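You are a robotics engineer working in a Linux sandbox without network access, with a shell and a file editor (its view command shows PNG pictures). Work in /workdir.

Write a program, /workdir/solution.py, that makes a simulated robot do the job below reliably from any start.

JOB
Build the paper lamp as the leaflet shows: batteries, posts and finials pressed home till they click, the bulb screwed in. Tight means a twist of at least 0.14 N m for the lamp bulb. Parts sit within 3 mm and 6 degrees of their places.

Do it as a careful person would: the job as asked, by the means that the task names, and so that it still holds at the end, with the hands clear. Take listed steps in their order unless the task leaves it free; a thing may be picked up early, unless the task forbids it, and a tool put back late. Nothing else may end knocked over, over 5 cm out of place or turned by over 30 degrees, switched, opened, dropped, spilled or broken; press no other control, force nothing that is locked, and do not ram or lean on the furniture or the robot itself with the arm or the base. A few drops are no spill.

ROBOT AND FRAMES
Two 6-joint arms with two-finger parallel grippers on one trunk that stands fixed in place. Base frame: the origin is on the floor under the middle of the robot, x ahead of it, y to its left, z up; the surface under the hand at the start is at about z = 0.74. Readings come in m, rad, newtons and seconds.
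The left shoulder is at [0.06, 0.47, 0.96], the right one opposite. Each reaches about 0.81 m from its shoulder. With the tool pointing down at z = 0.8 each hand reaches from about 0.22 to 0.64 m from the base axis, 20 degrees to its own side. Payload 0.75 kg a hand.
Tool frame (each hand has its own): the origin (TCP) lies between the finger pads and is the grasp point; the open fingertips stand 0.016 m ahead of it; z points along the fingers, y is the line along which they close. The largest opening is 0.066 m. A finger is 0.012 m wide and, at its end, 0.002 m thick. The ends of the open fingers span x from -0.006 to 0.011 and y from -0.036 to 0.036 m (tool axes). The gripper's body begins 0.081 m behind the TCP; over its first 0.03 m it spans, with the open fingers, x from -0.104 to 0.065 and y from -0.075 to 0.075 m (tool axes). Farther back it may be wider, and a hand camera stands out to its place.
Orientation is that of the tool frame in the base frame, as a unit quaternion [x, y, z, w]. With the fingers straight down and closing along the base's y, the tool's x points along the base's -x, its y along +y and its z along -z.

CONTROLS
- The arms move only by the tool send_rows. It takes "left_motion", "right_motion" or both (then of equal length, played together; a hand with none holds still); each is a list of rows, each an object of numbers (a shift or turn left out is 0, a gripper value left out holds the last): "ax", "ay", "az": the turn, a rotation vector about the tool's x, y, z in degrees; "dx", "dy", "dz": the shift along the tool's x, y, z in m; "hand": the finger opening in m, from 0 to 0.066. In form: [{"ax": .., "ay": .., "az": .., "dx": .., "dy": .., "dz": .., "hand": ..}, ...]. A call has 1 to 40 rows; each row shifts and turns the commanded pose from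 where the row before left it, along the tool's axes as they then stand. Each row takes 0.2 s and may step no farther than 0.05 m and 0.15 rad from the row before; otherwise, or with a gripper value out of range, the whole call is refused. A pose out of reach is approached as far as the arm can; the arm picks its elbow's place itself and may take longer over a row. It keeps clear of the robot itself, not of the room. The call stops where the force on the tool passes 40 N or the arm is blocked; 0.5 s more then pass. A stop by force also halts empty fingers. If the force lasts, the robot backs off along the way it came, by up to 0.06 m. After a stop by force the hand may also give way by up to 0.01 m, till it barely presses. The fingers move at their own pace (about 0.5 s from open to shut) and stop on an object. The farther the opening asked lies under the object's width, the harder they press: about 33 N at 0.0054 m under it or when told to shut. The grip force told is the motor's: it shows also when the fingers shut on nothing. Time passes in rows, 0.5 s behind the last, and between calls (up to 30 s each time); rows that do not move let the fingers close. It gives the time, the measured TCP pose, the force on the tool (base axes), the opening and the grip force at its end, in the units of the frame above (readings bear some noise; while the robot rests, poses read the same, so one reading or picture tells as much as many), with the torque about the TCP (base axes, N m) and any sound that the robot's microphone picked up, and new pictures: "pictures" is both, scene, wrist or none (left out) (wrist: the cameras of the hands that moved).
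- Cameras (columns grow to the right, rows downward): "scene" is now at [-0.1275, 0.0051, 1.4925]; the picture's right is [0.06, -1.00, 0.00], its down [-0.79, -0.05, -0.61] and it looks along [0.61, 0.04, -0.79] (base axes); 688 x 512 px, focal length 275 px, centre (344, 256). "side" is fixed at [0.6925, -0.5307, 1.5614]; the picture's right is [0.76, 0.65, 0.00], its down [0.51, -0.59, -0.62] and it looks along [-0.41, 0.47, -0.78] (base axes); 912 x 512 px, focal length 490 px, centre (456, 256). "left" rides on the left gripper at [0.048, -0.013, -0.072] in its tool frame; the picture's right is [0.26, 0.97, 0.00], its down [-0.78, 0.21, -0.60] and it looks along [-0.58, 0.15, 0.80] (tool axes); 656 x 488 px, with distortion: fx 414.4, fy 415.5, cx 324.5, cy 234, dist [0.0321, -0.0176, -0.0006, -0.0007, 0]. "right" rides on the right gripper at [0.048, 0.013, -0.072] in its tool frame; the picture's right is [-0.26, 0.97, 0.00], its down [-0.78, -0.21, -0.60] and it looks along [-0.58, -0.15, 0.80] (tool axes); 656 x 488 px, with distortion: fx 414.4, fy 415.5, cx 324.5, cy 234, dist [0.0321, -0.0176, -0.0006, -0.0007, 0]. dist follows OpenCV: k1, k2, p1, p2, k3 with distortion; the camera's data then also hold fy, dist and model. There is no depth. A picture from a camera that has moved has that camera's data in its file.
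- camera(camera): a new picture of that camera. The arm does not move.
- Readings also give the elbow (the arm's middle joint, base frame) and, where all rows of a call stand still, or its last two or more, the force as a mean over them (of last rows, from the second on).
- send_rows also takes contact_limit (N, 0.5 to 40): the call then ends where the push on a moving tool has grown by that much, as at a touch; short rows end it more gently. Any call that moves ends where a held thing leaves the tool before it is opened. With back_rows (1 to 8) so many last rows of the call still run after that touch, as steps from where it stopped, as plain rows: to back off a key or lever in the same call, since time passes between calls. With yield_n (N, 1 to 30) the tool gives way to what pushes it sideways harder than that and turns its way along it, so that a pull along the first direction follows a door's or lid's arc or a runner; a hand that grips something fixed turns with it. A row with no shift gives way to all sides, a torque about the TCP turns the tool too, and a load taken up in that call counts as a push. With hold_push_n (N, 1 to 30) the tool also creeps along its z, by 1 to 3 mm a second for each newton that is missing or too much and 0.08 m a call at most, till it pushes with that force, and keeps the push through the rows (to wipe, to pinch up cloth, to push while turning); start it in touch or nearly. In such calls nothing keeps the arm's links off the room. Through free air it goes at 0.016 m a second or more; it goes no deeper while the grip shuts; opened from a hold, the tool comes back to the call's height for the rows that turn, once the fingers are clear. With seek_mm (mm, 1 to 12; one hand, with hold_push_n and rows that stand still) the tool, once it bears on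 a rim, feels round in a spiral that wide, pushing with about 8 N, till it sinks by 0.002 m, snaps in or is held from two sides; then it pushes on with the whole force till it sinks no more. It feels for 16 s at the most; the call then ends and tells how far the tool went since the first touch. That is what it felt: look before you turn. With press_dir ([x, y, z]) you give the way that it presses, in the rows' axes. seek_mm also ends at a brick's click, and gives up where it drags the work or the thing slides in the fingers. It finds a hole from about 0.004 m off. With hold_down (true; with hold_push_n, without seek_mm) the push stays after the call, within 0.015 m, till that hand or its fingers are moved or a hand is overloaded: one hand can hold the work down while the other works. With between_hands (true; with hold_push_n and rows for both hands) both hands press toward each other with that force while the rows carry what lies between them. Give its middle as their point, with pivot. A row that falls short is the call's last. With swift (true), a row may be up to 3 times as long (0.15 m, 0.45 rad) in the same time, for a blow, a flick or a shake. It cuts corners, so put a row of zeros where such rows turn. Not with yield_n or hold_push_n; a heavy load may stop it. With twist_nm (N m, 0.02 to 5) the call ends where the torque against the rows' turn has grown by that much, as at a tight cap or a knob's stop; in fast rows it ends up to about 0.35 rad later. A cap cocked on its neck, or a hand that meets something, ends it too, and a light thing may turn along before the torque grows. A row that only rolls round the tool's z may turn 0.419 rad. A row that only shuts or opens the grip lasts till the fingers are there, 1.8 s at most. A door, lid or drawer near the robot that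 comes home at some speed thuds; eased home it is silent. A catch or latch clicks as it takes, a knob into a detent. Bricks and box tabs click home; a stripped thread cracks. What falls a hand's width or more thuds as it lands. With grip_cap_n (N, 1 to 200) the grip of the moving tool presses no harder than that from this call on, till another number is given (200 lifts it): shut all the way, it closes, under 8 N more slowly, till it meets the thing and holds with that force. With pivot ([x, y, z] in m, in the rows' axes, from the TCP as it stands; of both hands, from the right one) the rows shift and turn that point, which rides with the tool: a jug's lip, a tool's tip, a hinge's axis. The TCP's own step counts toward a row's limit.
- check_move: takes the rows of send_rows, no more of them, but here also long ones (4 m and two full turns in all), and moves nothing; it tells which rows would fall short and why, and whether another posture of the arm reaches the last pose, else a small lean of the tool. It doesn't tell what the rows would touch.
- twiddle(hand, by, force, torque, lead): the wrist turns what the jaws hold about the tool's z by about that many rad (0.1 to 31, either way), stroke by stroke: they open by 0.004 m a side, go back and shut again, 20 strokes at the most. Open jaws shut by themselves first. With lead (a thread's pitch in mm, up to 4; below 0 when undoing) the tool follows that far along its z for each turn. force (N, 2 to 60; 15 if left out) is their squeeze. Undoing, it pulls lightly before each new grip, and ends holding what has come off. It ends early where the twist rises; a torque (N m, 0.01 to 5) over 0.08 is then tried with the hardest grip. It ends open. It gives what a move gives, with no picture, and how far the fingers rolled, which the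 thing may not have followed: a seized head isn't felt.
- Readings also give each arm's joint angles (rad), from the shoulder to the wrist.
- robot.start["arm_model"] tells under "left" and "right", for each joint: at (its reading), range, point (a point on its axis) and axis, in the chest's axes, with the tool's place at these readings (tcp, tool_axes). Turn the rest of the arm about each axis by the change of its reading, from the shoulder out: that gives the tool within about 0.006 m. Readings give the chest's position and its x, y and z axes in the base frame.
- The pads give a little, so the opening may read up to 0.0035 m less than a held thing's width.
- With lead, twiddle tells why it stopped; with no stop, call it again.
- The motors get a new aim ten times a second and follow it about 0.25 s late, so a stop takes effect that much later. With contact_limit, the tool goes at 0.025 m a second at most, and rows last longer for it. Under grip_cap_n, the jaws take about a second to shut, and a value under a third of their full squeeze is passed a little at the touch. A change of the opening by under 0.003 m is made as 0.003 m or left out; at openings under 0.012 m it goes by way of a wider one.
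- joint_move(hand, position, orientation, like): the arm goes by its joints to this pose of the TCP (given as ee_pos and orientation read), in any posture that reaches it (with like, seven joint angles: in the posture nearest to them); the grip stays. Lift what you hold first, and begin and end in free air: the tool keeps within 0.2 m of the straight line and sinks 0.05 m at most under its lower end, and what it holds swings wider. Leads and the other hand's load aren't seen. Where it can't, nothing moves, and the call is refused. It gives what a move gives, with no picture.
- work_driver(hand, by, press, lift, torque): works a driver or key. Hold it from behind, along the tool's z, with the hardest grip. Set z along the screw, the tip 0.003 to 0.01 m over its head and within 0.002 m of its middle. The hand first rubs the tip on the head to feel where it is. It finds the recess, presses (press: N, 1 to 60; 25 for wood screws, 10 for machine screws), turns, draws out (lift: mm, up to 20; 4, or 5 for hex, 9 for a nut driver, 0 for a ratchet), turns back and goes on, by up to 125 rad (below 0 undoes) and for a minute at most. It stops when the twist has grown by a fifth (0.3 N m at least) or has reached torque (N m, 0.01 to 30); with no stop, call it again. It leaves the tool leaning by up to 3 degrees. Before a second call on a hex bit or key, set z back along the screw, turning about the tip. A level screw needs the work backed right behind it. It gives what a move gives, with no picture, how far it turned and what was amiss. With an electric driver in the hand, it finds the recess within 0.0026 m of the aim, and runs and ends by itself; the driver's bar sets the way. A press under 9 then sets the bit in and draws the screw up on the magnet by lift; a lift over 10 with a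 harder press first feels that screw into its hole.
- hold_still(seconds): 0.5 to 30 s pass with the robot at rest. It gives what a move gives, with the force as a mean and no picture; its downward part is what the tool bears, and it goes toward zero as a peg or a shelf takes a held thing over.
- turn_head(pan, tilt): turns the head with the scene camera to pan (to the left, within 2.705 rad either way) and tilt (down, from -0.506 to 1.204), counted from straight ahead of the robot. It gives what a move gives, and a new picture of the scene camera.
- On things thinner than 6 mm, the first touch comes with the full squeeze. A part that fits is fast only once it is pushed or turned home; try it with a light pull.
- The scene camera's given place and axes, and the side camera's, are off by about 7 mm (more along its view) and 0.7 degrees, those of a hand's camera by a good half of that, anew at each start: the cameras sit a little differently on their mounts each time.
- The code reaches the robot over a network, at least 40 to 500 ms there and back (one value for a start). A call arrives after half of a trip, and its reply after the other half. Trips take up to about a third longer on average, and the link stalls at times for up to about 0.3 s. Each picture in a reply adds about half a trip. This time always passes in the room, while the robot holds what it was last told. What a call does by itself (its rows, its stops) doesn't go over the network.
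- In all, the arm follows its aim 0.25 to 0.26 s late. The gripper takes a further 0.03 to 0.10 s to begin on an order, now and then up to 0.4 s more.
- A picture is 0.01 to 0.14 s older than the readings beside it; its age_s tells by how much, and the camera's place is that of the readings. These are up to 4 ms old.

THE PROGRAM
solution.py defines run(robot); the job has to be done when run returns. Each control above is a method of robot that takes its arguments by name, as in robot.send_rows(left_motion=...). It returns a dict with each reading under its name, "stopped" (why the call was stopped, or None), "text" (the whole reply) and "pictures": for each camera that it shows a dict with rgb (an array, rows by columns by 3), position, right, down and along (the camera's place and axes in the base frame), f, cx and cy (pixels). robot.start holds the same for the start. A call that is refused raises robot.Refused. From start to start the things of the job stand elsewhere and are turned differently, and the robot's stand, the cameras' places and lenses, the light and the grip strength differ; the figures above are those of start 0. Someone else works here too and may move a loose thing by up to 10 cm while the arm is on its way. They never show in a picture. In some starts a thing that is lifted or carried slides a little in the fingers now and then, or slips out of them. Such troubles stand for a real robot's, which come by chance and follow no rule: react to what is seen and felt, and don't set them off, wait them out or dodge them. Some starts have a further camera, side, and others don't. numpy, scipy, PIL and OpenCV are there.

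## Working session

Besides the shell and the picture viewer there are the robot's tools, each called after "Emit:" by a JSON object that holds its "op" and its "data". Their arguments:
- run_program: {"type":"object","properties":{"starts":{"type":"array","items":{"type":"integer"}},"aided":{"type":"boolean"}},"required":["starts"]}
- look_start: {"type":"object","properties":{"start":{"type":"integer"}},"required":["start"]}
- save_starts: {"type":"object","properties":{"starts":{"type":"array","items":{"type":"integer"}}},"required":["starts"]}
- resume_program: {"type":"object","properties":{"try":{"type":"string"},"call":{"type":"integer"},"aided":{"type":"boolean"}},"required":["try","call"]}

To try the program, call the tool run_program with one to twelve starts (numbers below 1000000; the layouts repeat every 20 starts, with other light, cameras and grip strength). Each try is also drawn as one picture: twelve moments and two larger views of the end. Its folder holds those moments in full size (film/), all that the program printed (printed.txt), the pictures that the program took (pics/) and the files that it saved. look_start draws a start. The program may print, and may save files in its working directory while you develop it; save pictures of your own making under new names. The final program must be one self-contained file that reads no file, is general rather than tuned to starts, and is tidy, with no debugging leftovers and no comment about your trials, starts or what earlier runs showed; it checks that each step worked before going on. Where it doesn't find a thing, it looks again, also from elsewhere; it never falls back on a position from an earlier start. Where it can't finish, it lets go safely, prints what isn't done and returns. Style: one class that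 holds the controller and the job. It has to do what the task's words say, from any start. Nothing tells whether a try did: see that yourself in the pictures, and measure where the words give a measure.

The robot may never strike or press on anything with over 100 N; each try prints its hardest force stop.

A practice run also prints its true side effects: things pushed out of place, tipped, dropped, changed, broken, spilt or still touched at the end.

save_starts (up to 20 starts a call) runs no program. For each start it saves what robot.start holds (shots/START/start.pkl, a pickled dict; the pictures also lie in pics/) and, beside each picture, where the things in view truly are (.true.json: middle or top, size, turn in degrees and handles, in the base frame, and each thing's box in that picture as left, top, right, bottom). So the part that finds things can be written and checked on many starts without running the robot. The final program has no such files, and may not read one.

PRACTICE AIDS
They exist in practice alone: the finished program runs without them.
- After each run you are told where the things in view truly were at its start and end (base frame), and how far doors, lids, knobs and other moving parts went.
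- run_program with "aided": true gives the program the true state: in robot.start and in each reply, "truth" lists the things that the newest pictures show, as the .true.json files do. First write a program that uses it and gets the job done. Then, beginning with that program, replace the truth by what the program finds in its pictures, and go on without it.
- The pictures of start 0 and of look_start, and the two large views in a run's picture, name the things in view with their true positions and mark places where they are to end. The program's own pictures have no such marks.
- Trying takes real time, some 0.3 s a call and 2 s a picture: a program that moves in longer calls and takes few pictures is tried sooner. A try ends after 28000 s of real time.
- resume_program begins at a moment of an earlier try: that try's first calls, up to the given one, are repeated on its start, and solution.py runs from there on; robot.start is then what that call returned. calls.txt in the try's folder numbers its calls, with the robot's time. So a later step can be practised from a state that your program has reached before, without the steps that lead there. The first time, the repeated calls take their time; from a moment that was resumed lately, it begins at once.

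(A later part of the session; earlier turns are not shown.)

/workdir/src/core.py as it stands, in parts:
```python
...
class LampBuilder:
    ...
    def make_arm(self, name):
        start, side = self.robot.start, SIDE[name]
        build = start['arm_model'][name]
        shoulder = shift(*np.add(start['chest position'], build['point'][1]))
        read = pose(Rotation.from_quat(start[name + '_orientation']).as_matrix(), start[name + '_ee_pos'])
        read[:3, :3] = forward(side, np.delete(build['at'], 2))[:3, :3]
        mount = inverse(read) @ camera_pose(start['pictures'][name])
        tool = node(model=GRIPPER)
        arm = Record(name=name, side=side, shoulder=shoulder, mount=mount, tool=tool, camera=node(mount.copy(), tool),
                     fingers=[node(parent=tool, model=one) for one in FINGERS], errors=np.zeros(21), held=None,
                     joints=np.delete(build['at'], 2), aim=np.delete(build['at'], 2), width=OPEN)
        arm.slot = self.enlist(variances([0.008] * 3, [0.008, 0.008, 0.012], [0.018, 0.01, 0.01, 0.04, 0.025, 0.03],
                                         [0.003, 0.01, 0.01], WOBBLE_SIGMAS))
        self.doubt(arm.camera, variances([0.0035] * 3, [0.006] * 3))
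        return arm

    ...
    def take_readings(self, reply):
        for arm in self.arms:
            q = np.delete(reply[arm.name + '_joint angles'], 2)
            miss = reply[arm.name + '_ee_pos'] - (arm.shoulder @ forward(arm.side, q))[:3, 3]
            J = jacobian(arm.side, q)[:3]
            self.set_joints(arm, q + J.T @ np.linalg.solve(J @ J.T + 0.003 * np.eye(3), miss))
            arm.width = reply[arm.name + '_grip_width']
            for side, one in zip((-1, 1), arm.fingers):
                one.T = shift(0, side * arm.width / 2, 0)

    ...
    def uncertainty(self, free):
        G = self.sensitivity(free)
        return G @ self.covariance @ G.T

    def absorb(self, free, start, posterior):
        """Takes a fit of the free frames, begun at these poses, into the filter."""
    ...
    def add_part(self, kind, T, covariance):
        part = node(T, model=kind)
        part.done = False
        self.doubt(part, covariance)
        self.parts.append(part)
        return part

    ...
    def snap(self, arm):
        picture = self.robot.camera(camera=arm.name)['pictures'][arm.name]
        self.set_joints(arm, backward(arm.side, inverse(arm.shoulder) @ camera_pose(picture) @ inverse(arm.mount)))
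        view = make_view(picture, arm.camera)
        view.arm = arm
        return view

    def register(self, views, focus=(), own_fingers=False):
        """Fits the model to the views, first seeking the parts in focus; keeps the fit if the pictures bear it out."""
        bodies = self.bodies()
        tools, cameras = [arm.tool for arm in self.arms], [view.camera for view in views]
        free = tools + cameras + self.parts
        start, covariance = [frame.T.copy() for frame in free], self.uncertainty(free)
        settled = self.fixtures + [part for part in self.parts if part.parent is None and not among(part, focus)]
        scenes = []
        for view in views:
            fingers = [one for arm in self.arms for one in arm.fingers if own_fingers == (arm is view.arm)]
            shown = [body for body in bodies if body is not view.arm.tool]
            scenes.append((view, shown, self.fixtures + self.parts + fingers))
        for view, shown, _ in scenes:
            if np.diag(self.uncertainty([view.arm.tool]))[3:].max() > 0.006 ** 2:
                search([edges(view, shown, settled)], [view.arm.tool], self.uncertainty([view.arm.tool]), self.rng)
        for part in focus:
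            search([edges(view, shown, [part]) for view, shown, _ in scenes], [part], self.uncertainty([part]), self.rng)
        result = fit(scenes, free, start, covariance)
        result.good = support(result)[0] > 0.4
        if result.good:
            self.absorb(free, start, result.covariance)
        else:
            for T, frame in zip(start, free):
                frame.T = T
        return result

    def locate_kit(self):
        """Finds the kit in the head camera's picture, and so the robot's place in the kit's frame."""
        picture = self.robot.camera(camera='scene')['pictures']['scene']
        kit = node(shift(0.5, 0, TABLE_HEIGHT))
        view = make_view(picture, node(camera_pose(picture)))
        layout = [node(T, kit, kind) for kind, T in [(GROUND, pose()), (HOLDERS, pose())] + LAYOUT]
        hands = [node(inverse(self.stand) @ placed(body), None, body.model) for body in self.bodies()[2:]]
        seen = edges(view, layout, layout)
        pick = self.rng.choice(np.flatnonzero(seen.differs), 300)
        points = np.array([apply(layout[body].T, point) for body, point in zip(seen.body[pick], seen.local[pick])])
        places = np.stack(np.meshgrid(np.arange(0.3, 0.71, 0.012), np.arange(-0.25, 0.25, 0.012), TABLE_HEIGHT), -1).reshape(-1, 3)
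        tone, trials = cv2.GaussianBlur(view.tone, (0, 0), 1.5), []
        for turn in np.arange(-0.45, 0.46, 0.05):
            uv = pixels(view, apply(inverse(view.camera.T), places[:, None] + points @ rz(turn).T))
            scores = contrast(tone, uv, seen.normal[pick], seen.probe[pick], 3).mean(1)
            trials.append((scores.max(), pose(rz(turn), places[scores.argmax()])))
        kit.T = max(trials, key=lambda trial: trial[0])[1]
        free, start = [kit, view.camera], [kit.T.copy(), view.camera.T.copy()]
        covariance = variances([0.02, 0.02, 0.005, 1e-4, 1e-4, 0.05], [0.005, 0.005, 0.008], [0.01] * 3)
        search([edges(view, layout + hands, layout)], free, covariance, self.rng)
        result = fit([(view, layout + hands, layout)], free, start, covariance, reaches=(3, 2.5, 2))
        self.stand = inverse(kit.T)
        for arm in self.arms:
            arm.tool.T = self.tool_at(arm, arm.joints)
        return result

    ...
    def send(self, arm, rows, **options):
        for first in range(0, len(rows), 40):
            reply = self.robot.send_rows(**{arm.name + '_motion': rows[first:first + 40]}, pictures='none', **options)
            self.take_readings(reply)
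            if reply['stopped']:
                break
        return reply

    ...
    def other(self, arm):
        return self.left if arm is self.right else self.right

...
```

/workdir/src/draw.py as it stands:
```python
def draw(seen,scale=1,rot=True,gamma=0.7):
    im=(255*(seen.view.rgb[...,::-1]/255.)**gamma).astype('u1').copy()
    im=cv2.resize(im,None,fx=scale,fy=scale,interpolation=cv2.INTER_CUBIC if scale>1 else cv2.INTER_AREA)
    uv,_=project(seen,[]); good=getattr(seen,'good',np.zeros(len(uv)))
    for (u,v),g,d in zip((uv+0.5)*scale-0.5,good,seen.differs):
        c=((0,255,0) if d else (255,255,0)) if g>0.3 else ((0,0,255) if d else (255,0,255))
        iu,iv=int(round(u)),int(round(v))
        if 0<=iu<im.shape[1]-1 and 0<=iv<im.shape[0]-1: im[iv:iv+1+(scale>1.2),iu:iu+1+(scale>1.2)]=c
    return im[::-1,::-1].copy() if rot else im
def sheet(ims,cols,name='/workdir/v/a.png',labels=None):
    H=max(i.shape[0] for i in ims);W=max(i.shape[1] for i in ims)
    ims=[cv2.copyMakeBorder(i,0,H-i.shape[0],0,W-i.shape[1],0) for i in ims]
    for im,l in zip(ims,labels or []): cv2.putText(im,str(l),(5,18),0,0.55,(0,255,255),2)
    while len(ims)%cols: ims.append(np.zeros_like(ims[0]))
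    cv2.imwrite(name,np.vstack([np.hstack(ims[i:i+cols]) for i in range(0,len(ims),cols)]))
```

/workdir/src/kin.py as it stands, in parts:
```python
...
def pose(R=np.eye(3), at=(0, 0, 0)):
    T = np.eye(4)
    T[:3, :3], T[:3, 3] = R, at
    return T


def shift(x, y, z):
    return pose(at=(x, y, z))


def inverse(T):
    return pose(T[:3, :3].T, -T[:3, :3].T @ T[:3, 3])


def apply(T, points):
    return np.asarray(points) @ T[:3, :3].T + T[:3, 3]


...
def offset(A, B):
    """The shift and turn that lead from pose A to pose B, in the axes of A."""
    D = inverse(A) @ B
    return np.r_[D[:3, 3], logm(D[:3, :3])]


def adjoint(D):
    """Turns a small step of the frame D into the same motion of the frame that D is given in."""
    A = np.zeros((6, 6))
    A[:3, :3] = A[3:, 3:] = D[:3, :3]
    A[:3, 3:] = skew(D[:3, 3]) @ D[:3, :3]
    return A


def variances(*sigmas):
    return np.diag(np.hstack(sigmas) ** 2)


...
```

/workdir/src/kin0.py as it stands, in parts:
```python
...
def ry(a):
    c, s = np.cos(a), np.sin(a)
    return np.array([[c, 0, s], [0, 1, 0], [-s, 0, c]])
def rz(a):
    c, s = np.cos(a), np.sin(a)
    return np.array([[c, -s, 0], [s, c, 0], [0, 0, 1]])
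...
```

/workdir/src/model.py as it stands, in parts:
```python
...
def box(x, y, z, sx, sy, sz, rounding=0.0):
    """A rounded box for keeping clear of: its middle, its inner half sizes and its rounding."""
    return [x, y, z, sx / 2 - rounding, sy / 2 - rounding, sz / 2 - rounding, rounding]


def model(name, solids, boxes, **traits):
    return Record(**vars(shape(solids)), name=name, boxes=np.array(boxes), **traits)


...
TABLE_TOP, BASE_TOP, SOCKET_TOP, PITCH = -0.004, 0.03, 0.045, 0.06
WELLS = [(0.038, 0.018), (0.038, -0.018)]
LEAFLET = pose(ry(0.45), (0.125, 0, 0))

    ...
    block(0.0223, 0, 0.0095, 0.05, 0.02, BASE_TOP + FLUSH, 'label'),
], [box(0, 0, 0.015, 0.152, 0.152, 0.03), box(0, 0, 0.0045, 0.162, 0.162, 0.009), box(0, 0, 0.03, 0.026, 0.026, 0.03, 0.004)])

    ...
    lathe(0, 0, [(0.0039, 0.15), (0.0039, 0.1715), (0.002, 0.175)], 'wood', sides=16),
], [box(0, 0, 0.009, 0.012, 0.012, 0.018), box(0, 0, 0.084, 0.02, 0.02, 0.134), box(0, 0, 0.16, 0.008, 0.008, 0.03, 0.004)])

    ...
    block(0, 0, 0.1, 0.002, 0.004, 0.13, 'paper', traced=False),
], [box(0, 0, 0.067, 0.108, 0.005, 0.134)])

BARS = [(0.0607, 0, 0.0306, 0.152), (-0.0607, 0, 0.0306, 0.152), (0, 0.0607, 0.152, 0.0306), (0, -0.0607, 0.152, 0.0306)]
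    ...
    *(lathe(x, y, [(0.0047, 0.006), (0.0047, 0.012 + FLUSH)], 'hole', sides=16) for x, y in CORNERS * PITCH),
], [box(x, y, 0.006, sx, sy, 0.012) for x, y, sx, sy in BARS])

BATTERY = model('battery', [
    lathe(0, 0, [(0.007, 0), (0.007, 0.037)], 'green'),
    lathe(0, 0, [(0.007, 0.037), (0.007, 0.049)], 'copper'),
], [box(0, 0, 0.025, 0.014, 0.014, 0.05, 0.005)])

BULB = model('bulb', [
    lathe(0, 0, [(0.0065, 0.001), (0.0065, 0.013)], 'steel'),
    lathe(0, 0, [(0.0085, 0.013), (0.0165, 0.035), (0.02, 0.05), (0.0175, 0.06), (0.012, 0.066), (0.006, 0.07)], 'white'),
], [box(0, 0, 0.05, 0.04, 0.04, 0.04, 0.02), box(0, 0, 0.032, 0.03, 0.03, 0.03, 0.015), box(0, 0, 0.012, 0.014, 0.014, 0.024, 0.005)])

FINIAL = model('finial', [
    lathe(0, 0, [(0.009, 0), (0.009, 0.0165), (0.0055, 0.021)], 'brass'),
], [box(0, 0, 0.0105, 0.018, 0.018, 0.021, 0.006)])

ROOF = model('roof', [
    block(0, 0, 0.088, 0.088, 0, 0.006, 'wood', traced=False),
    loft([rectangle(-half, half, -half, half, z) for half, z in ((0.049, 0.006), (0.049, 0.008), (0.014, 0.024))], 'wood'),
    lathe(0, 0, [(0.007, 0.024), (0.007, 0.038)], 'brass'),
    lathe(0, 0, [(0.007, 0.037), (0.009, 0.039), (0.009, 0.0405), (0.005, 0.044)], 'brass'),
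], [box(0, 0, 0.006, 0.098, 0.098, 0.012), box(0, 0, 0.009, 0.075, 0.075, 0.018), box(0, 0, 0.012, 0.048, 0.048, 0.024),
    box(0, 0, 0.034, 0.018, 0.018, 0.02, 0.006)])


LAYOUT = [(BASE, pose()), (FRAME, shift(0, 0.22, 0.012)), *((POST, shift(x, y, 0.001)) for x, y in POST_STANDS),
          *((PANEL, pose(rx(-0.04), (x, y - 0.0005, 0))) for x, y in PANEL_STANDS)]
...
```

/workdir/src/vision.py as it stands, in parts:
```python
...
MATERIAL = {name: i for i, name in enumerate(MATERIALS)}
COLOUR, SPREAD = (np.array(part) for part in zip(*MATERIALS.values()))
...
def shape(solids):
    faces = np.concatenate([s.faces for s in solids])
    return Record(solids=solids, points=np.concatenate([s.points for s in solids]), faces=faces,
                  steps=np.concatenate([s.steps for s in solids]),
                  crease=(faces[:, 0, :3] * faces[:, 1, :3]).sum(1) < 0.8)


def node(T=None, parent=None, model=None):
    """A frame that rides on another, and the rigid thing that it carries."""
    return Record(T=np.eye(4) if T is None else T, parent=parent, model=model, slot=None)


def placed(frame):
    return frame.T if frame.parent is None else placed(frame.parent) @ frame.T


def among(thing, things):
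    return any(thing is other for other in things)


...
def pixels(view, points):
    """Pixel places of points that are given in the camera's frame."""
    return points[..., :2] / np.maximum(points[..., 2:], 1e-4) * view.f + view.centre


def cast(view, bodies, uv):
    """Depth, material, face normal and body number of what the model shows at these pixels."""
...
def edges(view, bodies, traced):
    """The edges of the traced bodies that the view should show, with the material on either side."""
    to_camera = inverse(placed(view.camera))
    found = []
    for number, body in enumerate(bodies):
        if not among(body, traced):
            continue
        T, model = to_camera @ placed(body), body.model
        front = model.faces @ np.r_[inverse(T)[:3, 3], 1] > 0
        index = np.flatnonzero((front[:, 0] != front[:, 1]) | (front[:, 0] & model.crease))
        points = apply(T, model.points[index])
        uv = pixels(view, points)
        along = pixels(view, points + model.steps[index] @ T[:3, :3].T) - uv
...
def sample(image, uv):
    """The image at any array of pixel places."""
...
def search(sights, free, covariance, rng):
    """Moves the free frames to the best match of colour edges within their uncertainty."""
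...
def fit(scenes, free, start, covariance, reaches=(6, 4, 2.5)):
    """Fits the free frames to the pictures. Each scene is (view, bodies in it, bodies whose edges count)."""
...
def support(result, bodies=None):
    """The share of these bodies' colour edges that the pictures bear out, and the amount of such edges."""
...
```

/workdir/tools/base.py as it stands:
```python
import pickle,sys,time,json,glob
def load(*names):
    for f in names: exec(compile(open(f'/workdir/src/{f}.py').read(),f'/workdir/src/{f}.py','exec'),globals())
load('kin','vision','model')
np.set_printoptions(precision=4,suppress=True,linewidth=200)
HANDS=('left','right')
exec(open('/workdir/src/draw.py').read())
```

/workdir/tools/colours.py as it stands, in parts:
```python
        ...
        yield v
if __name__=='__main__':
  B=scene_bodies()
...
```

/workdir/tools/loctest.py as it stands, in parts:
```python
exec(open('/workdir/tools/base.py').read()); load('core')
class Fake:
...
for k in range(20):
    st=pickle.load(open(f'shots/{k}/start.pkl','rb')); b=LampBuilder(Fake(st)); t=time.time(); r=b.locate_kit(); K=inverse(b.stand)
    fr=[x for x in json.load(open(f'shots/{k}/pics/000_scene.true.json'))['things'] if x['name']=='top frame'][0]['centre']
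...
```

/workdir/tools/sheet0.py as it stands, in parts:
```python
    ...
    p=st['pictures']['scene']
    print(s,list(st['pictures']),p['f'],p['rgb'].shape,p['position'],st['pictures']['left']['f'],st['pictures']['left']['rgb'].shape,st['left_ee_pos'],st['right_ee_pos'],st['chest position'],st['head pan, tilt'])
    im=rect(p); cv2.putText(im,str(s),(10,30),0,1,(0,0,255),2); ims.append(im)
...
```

```bash
cd /workdir; sed -i 's/variances(\[0.008\] \* 3, \[0.008, 0.008, 0.012\]/variances([0.014, 0.014, 0.005], [0.008, 0.008, 0.012]/' src/core.py
python3 - <<'E'
s=open('/workdir/src/core.py').read()
s=s.replace('''        self.stand = inverse(kit.T)
''','''        self.stand = inverse(kit.T)
        for kind, T in LAYOUT:
            self.add_part(kind, T.copy(), variances(kind.play))
''')
open('/workdir/src/core.py','w').write(s)
s=open('/workdir/src/model.py').read()
s=s.replace("box(0, 0, 0.03, 0.026, 0.026, 0.03, 0.004)])","box(0, 0, 0.03, 0.026, 0.026, 0.03, 0.004)],\n    play=[0.001, 0.001, 0.0001, 0.0005, 0.0005, 0.005])")
s=s.replace("box(0, 0, 0.16, 0.008, 0.008, 0.03, 0.004)])","box(0, 0, 0.16, 0.008, 0.008, 0.03, 0.004)],\n    play=[0.0003, 0.0003, 0.0003, 0.01, 0.01, 0.01])")
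s=s.replace("[box(0, 0, 0.067, 0.108, 0.005, 0.134)])","[box(0, 0, 0.067, 0.108, 0.005, 0.134)], play=[0.001, 0.0005, 0.0003, 0.02, 0.001, 0.004])")
s=s.replace("for x, y, sx, sy in BARS])","for x, y, sx, sy in BARS], play=[0.002, 0.002, 0.0002, 0.001, 0.001, 0.01])")
open('/workdir/src/model.py','w').write(s)
E
cat > tools/replay.py <<'E'
exec(open('/workdir/tools/base.py').read()); load('core')
class Fake:
    def __init__(s,st): s.start=st; s.now=st
    def camera(s,camera): return {'pictures':{camera:s.now['pictures'][camera]}}
def replay(k,show=False):
    st=pickle.load(open(f'shots/{k}/start.pkl','rb')); f=Fake(st); b=LampBuilder(f); b.locate_kit()
    L=pickle.load(open(f'runs/005_start{k}/log.pkl','rb')); out=[]
    for i,e in enumerate(L):
        if 'left_ee_pos' in e: b.take_readings(e)
        if e['tag'] not in('finger','base','rings','rack','far') or e[e['h']+'_grip_width']<0.01: continue
        f.now=e; arm=b.left if e['h']=='left' else b.right; t=time.time()
        v=b.snap(arm); T0=arm.tool.T.copy(); r=b.register([v],own_fingers=e['tag']=='finger'); d=offset(T0,arm.tool.T)
        if show: print(i,e['h'][0],e['tag'],np.round(support(r),2),(d*1e3).round(1),round(time.time()-t,2))
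        out.append(Record(i=i,view=v,C=placed(arm.camera),fing=[node(placed(x),None,x.model) for x in arm.fingers],r=r))
    return b,out
if __name__=='__main__':
  for k in (0,5):
    b,out=replay(k,True)
    for a in b.arms: print((a.errors*1e3).round(1),(offset(a.mount,a.camera.T)*1e3).round(1))
    for p,(_,T) in zip(b.parts,LAYOUT): print(p.model.name,(offset(T,p.T)*1e3).round(1))
E
OMP_NUM_THREADS=1 python3 tools/replay.py
```

```text
2 r finger [  0.3 193.9] [0. 0. 0. 0. 0. 0.] 0.1
3 l finger [  0.81 676.16] [ -6.2   7.3   3.6  28.   15.3 -26. ] 0.19
4 r finger [  0.29 190.84] [0. 0. 0. 0. 0. 0.] 0.09
5 l finger [  0.83 692.85] [-1.1  0.4  0.   1.3  1.7 -0.6] 0.11
6 r finger [  0.31 184.96] [0. 0. 0. 0. 0. 0.] 0.08
7 l finger [  0.84 667.79] [-0.7  0.2 -0.2  0.9  2.  -0.1] 0.11
43 r base [  0.84 853.8 ] [-11.3 -15.    5.1  31.9  15.6 -26.6] 0.24
44 r base [  0.94 487.45] [ 2.3 -2.5 -0.9  5.2  1.1  0.8] 0.2
45 r base [  0.9  982.98] [-1.4  1.6 -1.5 -0.3  1.4 -1.3] 0.34
46 r base [   0.86 1126.14] [-0.2  0.4 -0.3  0.1  0.8 -0.6] 0.27
47 r base [  0.95 442.09] [ 0.2 -0.2 -0.2 -0.6  0.6 -0.7] 0.23
48 r base [  0.86 753.04] [-0.  -0.  -0.4 -0.8  0.5 -0.2] 0.27
49 r base [  0.88 479.49] [ 0.3 -0.1 -0.3 -1.   0.7  0.7] 0.17
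51 r rings [  0.89 832.14] [-0.1 -0.5  0.6  0.1 -0.8 -1.1] 0.28
52 r rings [  0.89 637.11] [ 0.1  0.  -0.1 -0.1 -0.1 -0.1] 0.16
54 r rack [  0.81 750.7 ] [ 0.4  0.5 -1.  -0.4  2.3  0.4] 0.2
55 r rack [  0.7  892.22] [-0.1 -0.  -0.3  1.7  1.1 -0.3] 0.23
56 r rack [   0.86 1240.11] [ 0.1 -0.  -0.4 -0.3  1.3 -0.9] 0.37
57 r rack [  0.77 764.74] [ 0.  -0.1 -0.1  0.3 -1.1 -0.9] 0.28
58 r rack [  0.77 874.17] [ 0.3 -0.1  0.2  1.8  0.6  0.1] 0.25
59 r far [  0.81 499.33] [ 0.1  0.4 -0.3  0.1  0.3  0.7] 0.14
60 r far [  0.86 519.88] [ 0.1  0.3 -0.2  0.4  1.1 -0.4] 0.2
62 l base [  0.79 787.19] [-0.5  2.9 -0.4  8.7  8.  -5.1] 0.25
63 l base [  0.85 578.41] [-1.9  1.1 -0.2  1.9  5.5 -1.7] 0.11
64 l base [  0.79 883.55] [-0.6 -0.3  0.2  4.1  0.3  0.4] 0.21
65 l base [  0.75 988.86] [-0.5 -0.1  0.2  2.7 -0.9  0.6] 0.2
66 l base [  0.92 488.46] [-0.4  0.4 -0.1  1.   1.3 -0.9] 0.11
67 l base [  0.76 495.83] [-0.2 -0.3 -0.2  2.1  0.2 -0.4] 0.11
68 l base [  0.91 578.77] [-0.   0.7 -0.  -0.3  0.2 -0.9] 0.15
70 l rings [  0.76 686.32] [ 0.1  1.   0.1 -2.1  0.6 -1.2] 0.18
71 l rings [  0.77 473.13] [-0.1  0.2  0.2 -0.4  0.4 -0.3] 0.1
73 l rack [  0.7  722.72] [-1.1  1.  -0.8 -2.1  0.8 -2.2] 0.16
74 l rack [  0.78 958.92] [ 0.1 -0.  -0.1  0.5  0.3 -0.6] 0.27
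75 l rack [   0.77 1039.07] [ 0.4 -0.3  0.2  1.1 -1.  -0.7] 0.29
76 l rack [  0.77 759.94] [-0.6  0.3  0.1 -0.6 -0.6 -1.1] 0.28
77 l rack [  0.8 750.9] [ 0.1 -0.3 -0.5  0.2 -0.8 -0.2] 0.26
78 l far [  0.78 961.19] [-0.6  0.5 -0.  -0.3  0.6 -0.5] 0.2
79 l far [  0.8 964.9] [-0.1  0.2  0.3  0.2  0.4 -0.1] 0.19
[20.9  4.2 -2.3 -0.7 -4.5  3.9 -8.7 -0.9  2.3 53.6 23.3 26.2  0.3  1.1 -4.2 -0.   0.   0.   0.   0.1 -0. ] [ 0.6 -0.7  1.3  2.4  0.5  8.9]
[ 13.8   3.1  -1.7  -4.2  -3.8   1.7   3.8   3.2   1.6 -33.6   9.9 -27.3  -0.6  -1.1  -1.6   0.    0.   -0.    0.    0.1  -0. ] [-1.2  2.7  5.5 -2.3  3.3  1.3]
base [ 0.3 -0.1  0.2 -0.  -0.5 -0.1]
frame [ 0.4  0.4  0.2 -0.3 -0.4 -0.1]
post [ 0.1  0.1  0.2  2.8 -2.4  0. ]
post [ 0.1  0.1  0.1  0.9 -2.   1.6]
post [-0.   0.2  0.2 -1.2 -1.1  0.3]
post [-0.1  0.2  0.2 -4.1 -1.5 -0.3]
panel [-0.1 -0.  -0.1 -2.4 -0.1  0.5]
panel [-0.1  0.2 -0.1  2.9 -0.1  0.1]
panel [-0.2 -0.  -0.1  1.7 -0.2  0.3]
panel [-0.1 -0.2  0.2  0.5  0.1 -1.4]
2 r finger [  0.32 213.16] [0. 0. 0. 0. 0. 0.] 0.1
3 l finger [  0.67 593.28] [ -0.8  13.   -5.1  16.5 -22.2   9.2] 0.16
4 r finger [  0.35 208.26] [0. 0. 0. 0. 0. 0.] 0.09
5 l finger [  0.67 592.97] [ 0.8 -1.  -1.2 -1.6 -3.  -6.3] 0.11
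6 r finger [  0.45 197.31] [ -8.2  11.3  -1.2 -13.8 -13.5 -10.8] 0.09
7 l finger [  0.56 589.58] [ 0.1 -0.  -0.2 -0.1 -0.1 -0.4] 0.1
43 r base [  0.81 849.36] [  1.1 -11.6  -4.2 -38.5   2.2 -12.8] 0.26
44 r base [  0.93 486.07] [ 2.6 -0.   1.3 -0.4  1.7  1.1] 0.19
45 r base [  0.81 973.15] [-1.  -1.  -0.6 -1.9  0.4 -0.3] 0.35
46 r base [   0.76 1021.01] [-0.7 -0.8 -0.6 -1.7  1.7 -0. ] 0.21
47 r base [  0.9  413.18] [ 1.9  0.   0.6 -0.6  1.3  1.9] 0.16
48 r base [  0.83 699.24] [-0.8 -1.1  0.3 -0.7 -0.4  1.3] 0.19
49 r base [  0.8  540.17] [ 1.6 -0.2  0.1 -0.6  0.7  1.8] 0.12
51 r rings [  0.8  820.36] [-1.5  0.6  0.2 -3.5 -0.9 -0.5] 0.22
52 r rings [  0.78 567.95] [-0.2 -0.1 -0.1 -0.8  0.1  0.3] 0.11
54 r rack [  0.69 821.19] [ 1.   0.4  0.4 -2.5  2.1 -0.9] 0.15
55 r rack [  0.62 916.56] [ 0.2  0.8 -0.1  0.8  0.1 -0.2] 0.17
56 r rack [   0.76 1323.99] [-0.7  0.4 -0.6 -1.4  1.5 -1.4] 0.37
57 r rack [  0.65 775.5 ] [ 0.7 -0.5  0.1  0.2  1.8  0.2] 0.22
58 r rack [  0.56 798.34] [ 0.3  0.3 -0.2  0.8 -1.  -0.3] 0.23
59 r far [  0.66 574.59] [ 0.4 -0.5 -0.5 -0.4  0.3 -0.4] 0.14
60 r far [  0.72 622.36] [-0.7  0.2 -0.4 -1.2  0.1  0.2] 0.18
62 l base [  0.8  722.98] [-3.3  5.  -0.8 10.8 -1.8 -5.3] 0.26
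63 l base [  0.84 578.06] [ 2.4  1.4 -0.   4.5  5.4 -2.8] 0.14
64 l base [  0.67 887.45] [-0.5  2.1 -0.1  1.6 -4.  -2.2] 0.22
65 l base [  0.61 978.77] [ 0.   1.5  0.4  0.3 -2.7 -2.1] 0.23
66 l base [  0.89 479.98] [ 2.  -0.6 -0.2  0.5  0.4  2.4] 0.15
67 l base [  0.76 481.93] [ 1.3  1.2  0.1 -0.7 -1.1 -3.6] 0.11
68 l base [  0.87 551.01] [ 0.4 -1.1  0.1 -0.6 -0.9  2.4] 0.11
70 l rings [  0.74 701.46] [-1.8 -0.9 -1.2  4.4 -1.8 -1.6] 0.18
71 l rings [  0.68 485.64] [ 0.2 -0.2 -0.2  0.6  0.8  0.5] 0.09
73 l rack [   0.16 1020.68] [0. 0. 0. 0. 0. 0.] 0.19
74 l rack [  0.6  991.26] [ 3.1 -1.6  1.3  0.7  0.3 -1. ] 0.26
75 l rack [   0.71 1094.29] [0.3 0.5 0.1 4.2 0.9 0.8] 0.36
76 l rack [  0.44 829.98] [ 1.9 -0.1 -0.4  0.7  1.9 -1.3] 0.29
77 l rack [  0.67 767.62] [-0.1 -0.4 -0.6 -2.8 -3.7  1.1] 0.27
78 l far [  0.7  919.99] [ 1.1 -0.1 -0.9  1.   1.7  0.6] 0.18
79 l far [   0.72 1010.99] [-0.9  0.5  0.2  2.  -0.  -0.7] 0.22
[  5.1  15.1   4.   -2.2  -9.6   2.9  -6.5   8.3  -0.2  32.4 -26.5   2.7  -0.4   6.3  11.8  -0.1   0.    0.    0.2   0.1   0. ] [ 0.5 -0.5  1.6  0.1 -0.5 19.8]
[ 17.3   1.2   6.4   2.    0.8  -1.5  -3.3   1.6   1.2  43.1  -5.5 -22.2   0.8   8.5  12.   -0.1   0.   -0.   -0.1   0.    0. ] [-0.5 -0.3 -1.5 -1.9  4.6 -5.3]
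base [ 0.1 -0.4  0.2 -0.1 -0.  -1. ]
frame [ 0.6  0.5  0.1 -0.1 -0.4 -1. ]
post [-0.   0.2  0.  -3.  -3.8 -1.2]
post [0.1 0.1 0.2 1.1 0.5 0.1]
post [ 0.2 -0.1  0.1 -2.4  2.3  4.8]
post [  0.1   0.1  -0.  -16.4  -8.5  -0.2]
panel [-0.9 -0.3  0.  -1.3 -0.3 -0.1]
panel [-0.4  0.2  0.   2.9 -0.2  0.9]
panel [ 0.  -0.1 -0.1 -1.5  0.  -0.1]
panel [ 0.2 -0.2 -0.1  0.1  0.  -3.2]
```

```bash
cd /workdir; python3 - <<'E'
s=open('/workdir/src/core.py').read()
a=s.index("    def register(self"); b=s.index("    def locate_kit")
s=s[:a]+'''    def scene(self, view, traced):
        return view, [body for body in self.bodies() if body is not view.arm.tool], traced

    def refit(self, scenes, free, sought=(), least=0.4, reaches=(6, 4, 2.5)):
        """Fits the free frames to the scenes, and keeps the fit if the pictures bear it out.

        Each of sought is a frame that may be far off, with the bodies by which it is found."""
        start, covariance = [frame.T.copy() for frame in free], self.uncertainty(free)
        for frame, marks in sought:
            sights = [edges(view, shown, [body for body in shown if marks(body)]) for view, shown, _ in scenes]
            search(sights, [frame], self.uncertainty([frame]), self.rng)
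        result = fit(scenes, free, start, covariance, reaches)
        result.good = support(result)[0] > least
        if result.good:
            self.absorb(free, start, result.covariance)
        else:
            for T, frame in zip(start, free):
                frame.T = T
        return result

    def register(self, views, focus=()):
        """Improves the places of the hands and the parts by these views; those in focus may be far off."""
        landmarks = self.fixtures + [part for part in self.parts if part.parent is None and not among(part, focus)]
        sought = [(view.arm.tool, lambda body: among(body, landmarks)) for view in views
                  if np.diag(self.uncertainty([view.arm.tool]))[3:].max() > 0.006 ** 2]
        sought += [(part, lambda body, part=part: body is part) for part in focus]
        scenes = [self.scene(view, self.fixtures + self.parts + self.other(view.arm).fingers) for view in views]
        return self.refit(scenes, [arm.tool for arm in self.arms] + [view.camera for view in views] + self.parts, sought)

    def measure_mount(self, arm):
        """Finds how the camera sits on the hand from the outlines of the fingers at several openings."""
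        scenes = []
        for width in (0.02, 0.04, OPEN):
            self.send(arm, [{'hand': width}])
            fingers = [node(one.T, arm.tool, one.model) for one in arm.fingers]
            scenes.append((self.snap(arm), fingers, fingers))
        for _ in range(4):
            result = self.refit(scenes, [arm.camera], [(arm.camera, lambda body: True)], 0.7, (10, 6, 4, 2.5))
            if result.good:
                break
        return result

    def resting_doubt(self, kind, T, across, turn):
        """The covariance of a part that rests on something level."""
        heart = pose(at=apply(T, kind.heart))
        A = adjoint(inverse(T) @ heart)
        return A @ variances(across, across, 0.001, 0.04, 0.04, turn) @ A.T

    def wanted(self):
        return [kind for kind, count in STOCK if sum(part.model is kind for part in self.parts) < count]

    def discover(self, view):
        """Seeks the missing parts in patches of their colour that the model does not explain."""
        _, bodies, _ = self.scene(view, [])
        grid = np.stack(np.meshgrid(*(np.arange(1.0, n - 1, 3) for n in view.size)), -1)
        material = cast(view, bodies, grid.reshape(-1, 2))[1].reshape(grid.shape[:2])
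        if (material == MATERIAL['mat']).sum() < 300:
            return
        view.balance = np.median(sample(view.tone, grid)[material == MATERIAL['mat']], 0)
        likely = unlikeness(view, grid).argmin(-1)
        C = placed(view.camera)
        for kind in self.wanted():
            mask = (likely == MATERIAL[kind.colour]) & np.isin(material, (MATERIAL['mat'], MATERIAL['table']))
            mask = cv2.morphologyEx(mask.astype(np.uint8), cv2.MORPH_OPEN, np.ones((2, 2), np.uint8), anchor=(0, 0))
            _, _, stats, middles = cv2.connectedComponentsWithStats(mask)
            for area, middle in sorted(zip(stats[1:, 4], middles[1:] * 3 + 2.5), key=lambda patch: -patch[0])[:8]:
                ray = C[:3, :3] @ np.r_[(middle - view.centre) / view.f, 1]
                depth = (0.01 - C[2, 3]) / min(ray[2], -1e-6)
                spot = C[:3, 3] + depth * ray
                in_bounds = -0.3 < spot[0] < 0.14 and -0.52 < spot[1] < 0.45
                if in_bounds and 0.25 < area * (3 * depth / view.f[0]) ** 2 / kind.area < 2.5 and among(kind, self.wanted()):
                    self.identify(view, kind, ray)

    def identify(self, view, kind, ray):
        """Tries a part in each way of resting on this line of sight, and enters the one that fits the picture."""
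        _, bodies, _ = self.scene(view, [])
        eye = placed(view.camera)[:3, 3]
        spot = eye + ray * (0.01 - eye[2]) / ray[2]
        ground = 0.0 if -0.24 < spot[0] < 0.1 and abs(spot[1]) < 0.41 else TABLE_TOP
        patch = surround(view, bodies, spot, kind.radius + 0.015)
        fitted = []
        for R, height, turns in kind.rests:
            heart = eye + ray * (ground + height - eye[2]) / ray[2]
            trials = [node(pose(rz(turn) @ R, heart) @ shift(*-np.array(kind.heart)), model=kind) for turn in turns]
            trial = max(trials, key=lambda one: explains(patch, one))
            if explains(patch, trial) > 0.1 * kind.area:
                start, covariance = trial.T.copy(), self.resting_doubt(kind, trial.T, 0.004, 0.15) + 1e-9 * np.eye(6)
                scene = (view, bodies + [trial], [trial])
                search([edges(*scene)], [trial], covariance, self.rng)
                share, amount = support(fit([scene], [trial], [start], covariance))
                if share > 0.5 and amount > 6:
                    fitted.append((explains(patch, trial) / kind.area, trial.T))
        merit, T = max(fitted, key=lambda one: one[0], default=(0, None))
        if merit > kind.proof:
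            self.add_part(kind, T, self.resting_doubt(kind, T, 0.0015, 0.05))

'''+s[b:]
open('/workdir/src/core.py','w').write(s)
s=open('/workdir/src/vision.py').read()
s+='''

def unlikeness(view, uv):
    """How badly the colour at these pixels suits each material."""
    strays = (sample(view.tone, uv)[..., None, :] - view.balance - COLOUR) / SPREAD
    return (strays ** 2).sum(-1) / 2 + np.log(SPREAD).sum(1)


def surround(view, bodies, spot, radius):
    """The pixels round a spot, with what the model shows there so far."""
    middle = apply(inverse(placed(view.camera)), spot)
    steps = np.linspace(-1, 1, 48) * radius / middle[2] * view.f[0] * np.linalg.norm(middle) / middle[2]
    uv = pixels(view, middle) + np.stack(np.meshgrid(steps, steps), -1).reshape(-1, 2)
    uv = uv[(uv > 0).all(1) & (uv < view.size - 1).all(1)]
    depth, material, _, _ = cast(view, bodies, uv)
    cost = unlikeness(view, uv)
    cost = np.minimum(cost - cost.min(1, keepdims=True), 4) / 4
    return Record(view=view, uv=uv, depth=depth, cost=cost, plain=cost[np.arange(len(uv)), material],
                  cell=((steps[1] - steps[0]) * middle[2] / view.f[0]) ** 2)


def explains(patch, body):
    """The area of a patch that a further body explains, less the area that speaks against it."""
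    depth, material, _, _ = cast(patch.view, [body], patch.uv)
    shown = np.flatnonzero(depth < patch.depth)
    return (patch.plain[shown] - patch.cost[shown, material[shown]]).sum() * patch.cell
'''
s=s.replace('''    found = []
    for number, body in enumerate(bodies):''','''    found = [[np.zeros((0, *size), kind) for size, kind in (((), int), ((), int), ((3,), float), ((3,), float), ((2,), float), ((2,), float))]]
    for number, body in enumerate(bodies):''')
open('/workdir/src/vision.py','w').write(s)
s=open('/workdir/src/model.py').read()
s=s.replace("[box(0, 0, 0.025, 0.014, 0.014, 0.05, 0.005)])","""[box(0, 0, 0.025, 0.014, 0.014, 0.05, 0.005)],
    colour='green', heart=(0, 0, 0.0185), area=0.0005, radius=0.032, proof=0.4,
    rests=[(LYING, 0.007, ALL_WAYS), (np.eye(3), 0.0185, [0])])""")
s=s.replace("box(0, 0, 0.012, 0.014, 0.014, 0.024, 0.005)])","""box(0, 0, 0.012, 0.014, 0.014, 0.024, 0.005)],
    colour='white', heart=(0, 0, 0.045), area=0.0015, radius=0.045, proof=0.4,
    rests=[(ry(1.274), 0.0185, ALL_WAYS), (LYING, 0.02, ALL_WAYS), (np.eye(3), 0.046, [0])])""")
s=s.replace("[box(0, 0, 0.0105, 0.018, 0.018, 0.021, 0.006)])","""[box(0, 0, 0.0105, 0.018, 0.018, 0.021, 0.006)],
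    colour='brass', heart=(0, 0, 0.01), area=0.00035, radius=0.014, proof=0.4,
    rests=[(np.eye(3), 0.01, [0]), (LYING, 0.009, ALL_WAYS)])""")
s=s.replace("    box(0, 0, 0.034, 0.018, 0.018, 0.02, 0.006)])","""    box(0, 0, 0.034, 0.018, 0.018, 0.02, 0.006)],
    colour='wood', heart=(0, 0, 0.012), area=0.008, radius=0.07, proof=0.3,
    rests=[(np.eye(3), 0.012, ALL_WAYS / 4)])""")
s=s.replace("LEAFLET = ","LYING, ALL_WAYS = ry(np.pi / 2), np.arange(24) * np.pi / 12\nLEAFLET = ")
s=s.replace("LAYOUT = [","STOCK = [(ROOF, 1), (BULB, 1), (BATTERY, 2), (FINIAL, 4)]\nLAYOUT = [")
open('/workdir/src/model.py','w').write(s)
E
cat > tools/replay.py <<'E'
exec(open('/workdir/tools/base.py').read()); load('core')
class Fake:
    def __init__(s,st): s.start=st; s.now=st; s.queue=[]
    def camera(s,camera): return {'pictures':{camera:s.now['pictures'][camera]}}
    def send_rows(s,**k): s.now=s.queue.pop(); return s.now
def replay(k,show=False):
    st=pickle.load(open(f'shots/{k}/start.pkl','rb')); f=Fake(st); b=LampBuilder(f); b.locate_kit()
    L=pickle.load(open(f'runs/005_start{k}/log.pkl','rb')); out=[]
    for arm in b.arms:
        f.queue=[e for e in L if e['tag']=='finger' and e['h']==arm.name][:3]
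        r=b.measure_mount(arm); print(arm.name,support(r),offset(arm.mount,arm.camera.T)*1e3)
    for i,e in enumerate(L):
        if 'left_ee_pos' in e: b.take_readings(e)
        if e['tag'] not in('base','rings','rack','far'): continue
        f.now=e; arm=b.left if e['h']=='left' else b.right; t=time.time()
        v=b.snap(arm); T0=arm.tool.T.copy(); r=b.register([v]); d=offset(T0,arm.tool.T); n=len(b.parts)
        b.discover(v)
        if show: print(i,e['h'][0],e['tag'],np.round(support(r),2),(d*1e3).round(1),round(time.time()-t,2),[p.model.name for p in b.parts[n:]],[round(support(r,[p])[0],2) for p in b.parts[10:n] if support(r,[p])[1]>5])
        v.camera=node(placed(arm.camera))
        out.append(Record(i=i,view=v,fing=[node(placed(x),None,x.model) for x in arm.fingers],r=r))
    return b,out
if __name__=='__main__':
  for k in (0,5):
    b,out=replay(k,True)
    for a in b.arms: print((a.errors*1e3).round(1),(offset(a.mount,a.camera.T)*1e3).round(1))
    for p in b.parts[10:]: print(p.model.name,(p.T[:3,3]*1e3).round(1),p.T[:3,2].round(3))
E
OMP_NUM_THREADS=1 python3 tools/replay.py | sed 's/np.float64//g'
```

```text
left ((0.8968082386448485), (505.83245777472604)) [ 0.6214 -0.4148  1.1825  6.2536  0.6066  9.8011]
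right ((0.9975462076721971), (500.8957910139043)) [-2.7033  3.0231  5.5201  1.2106  6.2972 -5.2804]
43 r base [  0.88 900.12] [ -7.  -12.    3.4  34.6  14.5 -19.1] 0.66 ['battery', 'finial', 'finial'] []
44 r base [  0.96 540.56] [-1.2 -0.3  0.5  3.4 -0.2  0.4] 0.26 [] [(1.0)]
45 r base [  0.9  983.48] [-0.3  0.2 -0.4 -2.   0.2 -0.6] 0.43 [] []
46 r base [   0.86 1139.24] [-0.1  0.1 -0.3 -1.9 -0.1 -0.3] 0.34 ['battery'] [(1.0)]
47 r base [  0.93 461.74] [-0.3 -0.2 -0.   0.5 -0.  -1. ] 0.35 [] [(0.0)]
48 r base [  0.85 820.96] [ 0.   0.2 -0.4 -1.2  0.3 -0.1] 0.34 [] [(0.86)]
49 r base [  0.85 481.  ] [ 0.2 -0.3 -0.4 -0.5  0.3  0.3] 0.5 ['bulb', 'finial'] []
51 r rings [  0.87 964.66] [ 0.6 -1.1 -0.3  2.5  1.   0.2] 0.31 [] [(0.83), (0.81), (0.43)]
52 r rings [  0.88 735.81] [ 0.1 -0.1 -0.2 -0.1  1.   0.4] 0.19 [] [(0.75), (0.78), (0.74)]
54 r rack [  0.78 832.89] [-1.2 -0.1 -1.5  2.2 -1.3  0.8] 0.4 ['roof', 'finial'] [(0.09), (0.52), (0.95)]
55 r rack [   0.77 1014.58] [-0.6 -0.3  0.3  1.6  0.5 -0.2] 0.33 [] [(0.99), (0.48), (0.94), (0.86), (1.0)]
56 r rack [   0.86 1409.59] [ 0.4  0.1 -0.2 -0.2  0.7 -0.5] 0.52 [] [(0.84), (0.88), (0.86), (0.91)]
57 r rack [  0.78 956.33] [-0.9  0.1 -0.1  0.1 -2.4 -1.3] 0.4 [] [(0.98), (0.22), (0.99), (0.85), (1.0)]
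58 r rack [  0.78 955.3 ] [ 0.3 -0.3  0.3  2.5  1.   0.5] 0.4 [] [(0.88), (0.98), (0.07), (0.96), (0.75)]
59 r far [  0.82 844.28] [-0.2  0.6 -0.4  0.3 -0.6  0.4] 0.26 [] [(0.79), (0.97), (0.32), (0.96), (0.94), (0.92)]
60 r far [  0.86 885.45] [ 0.3  0.6 -0.3  0.7  0.5 -0.3] 0.28 [] [(1.0), (0.97), (0.67), (0.94), (0.81), (0.84)]
62 l base [   0.81 1022.12] [ -2.5  14.3  -0.1  52.8   6.8 -32.2] 0.42 [] [(0.76), (0.97), (0.69), (0.87), (1.0)]
63 l base [  0.82 701.11] [-1.   0.8  0.   1.4  3.4 -2.6] 0.36 [] [(0.79), (1.0), (0.46), (0.75)]
64 l base [   0.8 1085.8] [-1.  -0.5  0.2  1.9 -0.2  1. ] 0.42 [] [(0.55), (0.96), (0.54), (0.74), (0.88), (0.95)]
65 l base [   0.76 1198.41] [-0.7 -0.1 -0.   2.  -0.4  1.1] 0.38 [] [(0.83), (0.97), (0.7), (0.35), (0.95), (0.87), (0.97)]
66 l base [  0.91 508.65] [-0.3  0.5  0.2 -0.4 -0.3 -1.1] 0.24 [] [(0.84)]
67 l base [  0.77 653.39] [ 0.  -0.1 -0.3  1.2 -0.7 -0.8] 0.27 [] [(0.82), (0.99), (0.71)]
68 l base [  0.91 620.77] [-0.2  0.6  0.1 -0.6 -0.4 -0.6] 0.26 [] [(0.73), (0.89), (0.97)]
70 l rings [  0.75 988.49] [ 0.4  1.1  0.1 -1.8  0.4 -1.6] 0.33 [] [(0.78), (0.82), (0.41), (0.98), (0.53)]
71 l rings [  0.71 746.05] [-0.   0.2  0.2 -0.5  0.5 -0.3] 0.2 [] [(0.69), (0.75), (0.36), (1.0), (0.46)]
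73 l rack [  0.7  736.34] [-0.7  1.  -0.9 -2.9  0.3 -2.6] 0.23 [] [(0.51)]
74 l rack [   0.77 1009.72] [ 0.2 -0.2 -0.  -0.1 -0.6 -0.4] 0.34 [] [(0.65)]
75 l rack [   0.79 1270.47] [ 0.3 -0.5  0.1  0.5 -1.2 -0.5] 0.46 [] [(0.82), (0.99), (0.83), (0.44), (0.99), (0.67), (0.99)]
76 l rack [  0.79 760.42] [-0.5  0.4  0.1 -1.  -1.8 -0.9] 0.41 [] []
77 l rack [  0.79 815.82] [ 0.1 -0.2 -0.4 -0.2 -0.6 -0.3] 0.43 [] [(0.7)]
78 l far [   0.77 1028.92] [-0.3  0.4 -0.2 -1.1  0.1 -0.3] 0.28 [] [(0.76), (0.68)]
79 l far [   0.8  1023.55] [-0.1  0.1  0.  -0.4  0.1 -0.2] 0.31 [] [(0.76), (0.97), (1.0)]
[20.8  4.2 -2.2 -2.6 -3.1  3.9 -8.9 -0.5  1.2 52.8 23.1 26.5  0.7  1.1 -2.7 -0.   0.   0.  -0.   0.  -0. ] [ 0.5 -0.6  1.3  3.   0.7  9.3]
[ 12.7   4.4  -2.   -3.6  -2.4   1.3   2.8   1.7  -0.7 -34.9   9.8 -21.7   0.2  -2.8   1.4   0.    0.   -0.    0.    0.   -0. ] [-2.6  2.8  5.5 -1.7  7.5 -4.5]
battery [-121.2   -3.6    6.8] [-0.99  -0.142  0.008]
finial [  14.3 -193.5    9.1] [ 0.891 -0.454 -0.001]
finial [  88.4 -193.1    0.6] [-0.002 -0.004  1.   ]
battery [-198.2   54.4    7.1] [ 0.321  0.947 -0.002]
bulb [-122.2 -135.1    5.1] [-0.029  0.955  0.295]
finial [ -78.9 -154.1    0.7] [0.    0.004 1.   ]
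roof [  10.1 -190.2    2.3] [-0.005  0.002  1.   ]
finial [ -46.8 -284.4    0.8] [ 0.004 -0.001  1.   ]
left ((0.9472608533647034), (500.3687786382405)) [ 3.4383 -0.0345 -3.8417 -1.7418  3.5948 -0.0621]
right ((0.9793260960184988), (491.3116382652008)) [-2.9892  3.2856 -5.5645  0.9758 -0.2379  6.7637]
43 r base [  0.83 876.2 ] [-11.6  -6.2  -0.5 -39.5 -16.1 -34.4] 0.67 ['bulb', 'battery', 'finial'] []
44 r base [  0.96 539.28] [-0.5 -0.4  0.5  2.   1.3 -0.6] 0.23 [] [(1.0)]
45 r base [   0.84 1009.02] [ 0.1 -0.1 -0.1 -2.3  0.2 -0.3] 0.4 [] [(0.78), (0.83)]
46 r base [   0.8  1031.73] [-0.  -0.1 -0.2 -2.1  0.  -0.3] 0.35 ['battery'] [(0.71), (0.93)]
47 r base [  0.96 406.1 ] [-0.1  0.1  0.1  1.   0.  -0.8] 0.26 [] []
48 r base [  0.84 795.98] [ 0.   0.2  0.1 -0.7  0.4  0.6] 0.35 [] [(0.83)]
49 r base [  0.84 564.83] [-0.3  0.2 -0.1  0.2 -0.8 -0.5] 0.21 [] [(0.69)]
51 r rings [  0.86 921.26] [ 0.1  0.  -0.2 -0.3  0.8  0.6] 0.3 [] [(0.54), (0.89), (0.88)]
52 r rings [  0.86 662.39] [ 0.1  0.2 -0.3 -0.6  0.4  0.7] 0.19 [] [(0.55), (0.86), (0.83)]
54 r rack [  0.79 823.63] [ 0.3  0.6 -0.3 -0.2  1.  -0.2] 0.37 ['roof'] [(0.68), (0.9)]
55 r rack [   0.74 1023.48] [-0.6 -0.1  0.4  1.3  0.8 -0.2] 0.27 [] [(0.99), (0.82)]
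56 r rack [   0.81 1530.2 ] [ 0.5  0.2  0.  -0.9  0.8 -1. ] 0.57 ['finial', 'finial'] [(0.71), (0.89), (0.9), (0.94), (0.56)]
57 r rack [  0.78 945.4 ] [ 0.1  0.   0.1  0.8 -1.8 -1. ] 0.45 ['finial'] [(0.59), (0.78), (1.0), (0.61)]
58 r rack [  0.71 860.01] [ 0.4 -0.2  0.2  2.2  0.8  0.7] 0.33 [] [(0.69), (0.71), (0.69)]
59 r far [  0.76 873.92] [ 0.1  0.3 -0.6  0.3 -0.7  0.7] 0.27 [] [(0.77), (0.86), (0.9), (0.88), (0.17), (0.96)]
60 r far [  0.82 901.03] [ 0.2  0.4 -0.3 -0.6 -0.1  0.3] 0.33 [] [(0.96), (0.85), (0.74)]
62 l base [  0.81 894.05] [  0.8  11.4   0.7  15.2 -30.6   9.1] 0.41 [] [(0.22), (0.97), (0.71), (0.99), (0.99)]
63 l base [  0.85 655.17] [ 0.4  1.3  0.1 -1.6  3.9 -1.8] 0.29 [] [(0.75), (1.0), (0.67)]
64 l base [   0.77 1087.6 ] [-0.5 -0.1  0.1  1.7 -1.9  0.9] 0.42 [] [(0.72), (1.0), (0.85), (0.92), (0.22), (0.95)]
65 l base [   0.75 1080.9 ] [-0.1  0.1 -0.1  1.9 -2.3  1.1] 0.39 [] [(0.59), (0.64), (0.85), (0.91), (0.24), (0.92)]
66 l base [  0.91 494.51] [ 0.2  0.3  0.2 -1.5  0.6 -0.3] 0.31 [] [(0.99)]
67 l base [  0.79 632.27] [ 0.1  0.3 -0.  -0.3 -0.3 -1.1] 0.3 [] [(0.99), (0.63), (0.95), (0.93)]
68 l base [  0.93 540.84] [ 0.2  0.2  0.1 -1.5 -0.5  0.6] 0.21 [] []
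70 l rings [  0.81 932.53] [-0.7 -0.5 -0.6  1.8 -0.  -0.1] 0.31 [] [(0.6), (0.83), (0.82), (0.69), (0.68), (0.99)]
71 l rings [  0.74 684.15] [ 0.  -0.1  0.1  0.3  0.7 -0.2] 0.21 [] [(0.47), (0.77), (0.75), (0.69), (0.76)]
73 l rack [  0.72 945.76] [ 1.4 -0.1  0.2  0.7  2.8  0.9] 0.3 [] [(0.95)]
74 l rack [   0.76 1039.96] [ 0.9 -0.3  0.7 -0.6  0.1 -0.4] 0.35 [] [(0.82), (0.78)]
75 l rack [   0.79 1328.65] [ 0.4 -0.2  0.1  0.8 -0.6 -0.1] 0.48 [] [(0.6), (0.7), (0.97), (0.87), (0.72), (0.91), (0.91)]
76 l rack [  0.8  808.93] [ 0.9  0.2  0.  -1.5 -0.7 -0. ] 0.41 [] [(0.75)]
77 l rack [  0.74 865.94] [ 0.1 -0.2 -0.3 -1.2 -1.3 -0.1] 0.39 [] [(0.67), (0.74)]
78 l far [  0.73 949.27] [ 0.1  0.3  0.  -0.5  0.2 -0.3] 0.3 [] [(0.67), (0.88)]
79 l far [   0.78 1038.83] [-0.2  0.4  0.1  0.6 -0.2 -0.2] 0.35 [] [(0.99), (0.77)]
[  5.7   8.7  -0.1  -0.4  -8.    4.2  -9.5   4.6   2.2  30.8 -23.1 -21.6   0.4  -1.   -2.3  -0.    0.    0.    0.1  -0.   -0. ] [ 3.3 -0.4 -3.9 -6.2  6.1  0.1]
[ 15.1   4.2   0.7   0.1  -1.6  -2.3  -5.1   1.3   1.4  42.3  -2.8 -38.2   0.4  -2.7  -1.3   0.    0.   -0.   -0.   -0.    0. ] [-3.1  3.  -5.7 -2.   1.5  7.3]
bulb [-155.8  -58.8    1.4] [ 0.033 -0.019  0.999]
battery [-182.    74.8    6.5] [ 0.169 -0.986  0.006]
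finial [   7.1 -116.2    0.8] [ 0.015 -0.001  1.   ]
battery [-150.7  129.     7.2] [-0.725 -0.689  0.007]
roof [  24.2 -232.5    1.8] [-0.015 -0.002  1.   ]
finial [   0.7 -329.6    0.5] [0.001 0.002 1.   ]
finial [ -48.5 -405.9    9.1] [-0.707  0.708 -0.001]
finial [ -10.7 -378.7    0.6] [ 0.001 -0.001  1.   ]
```

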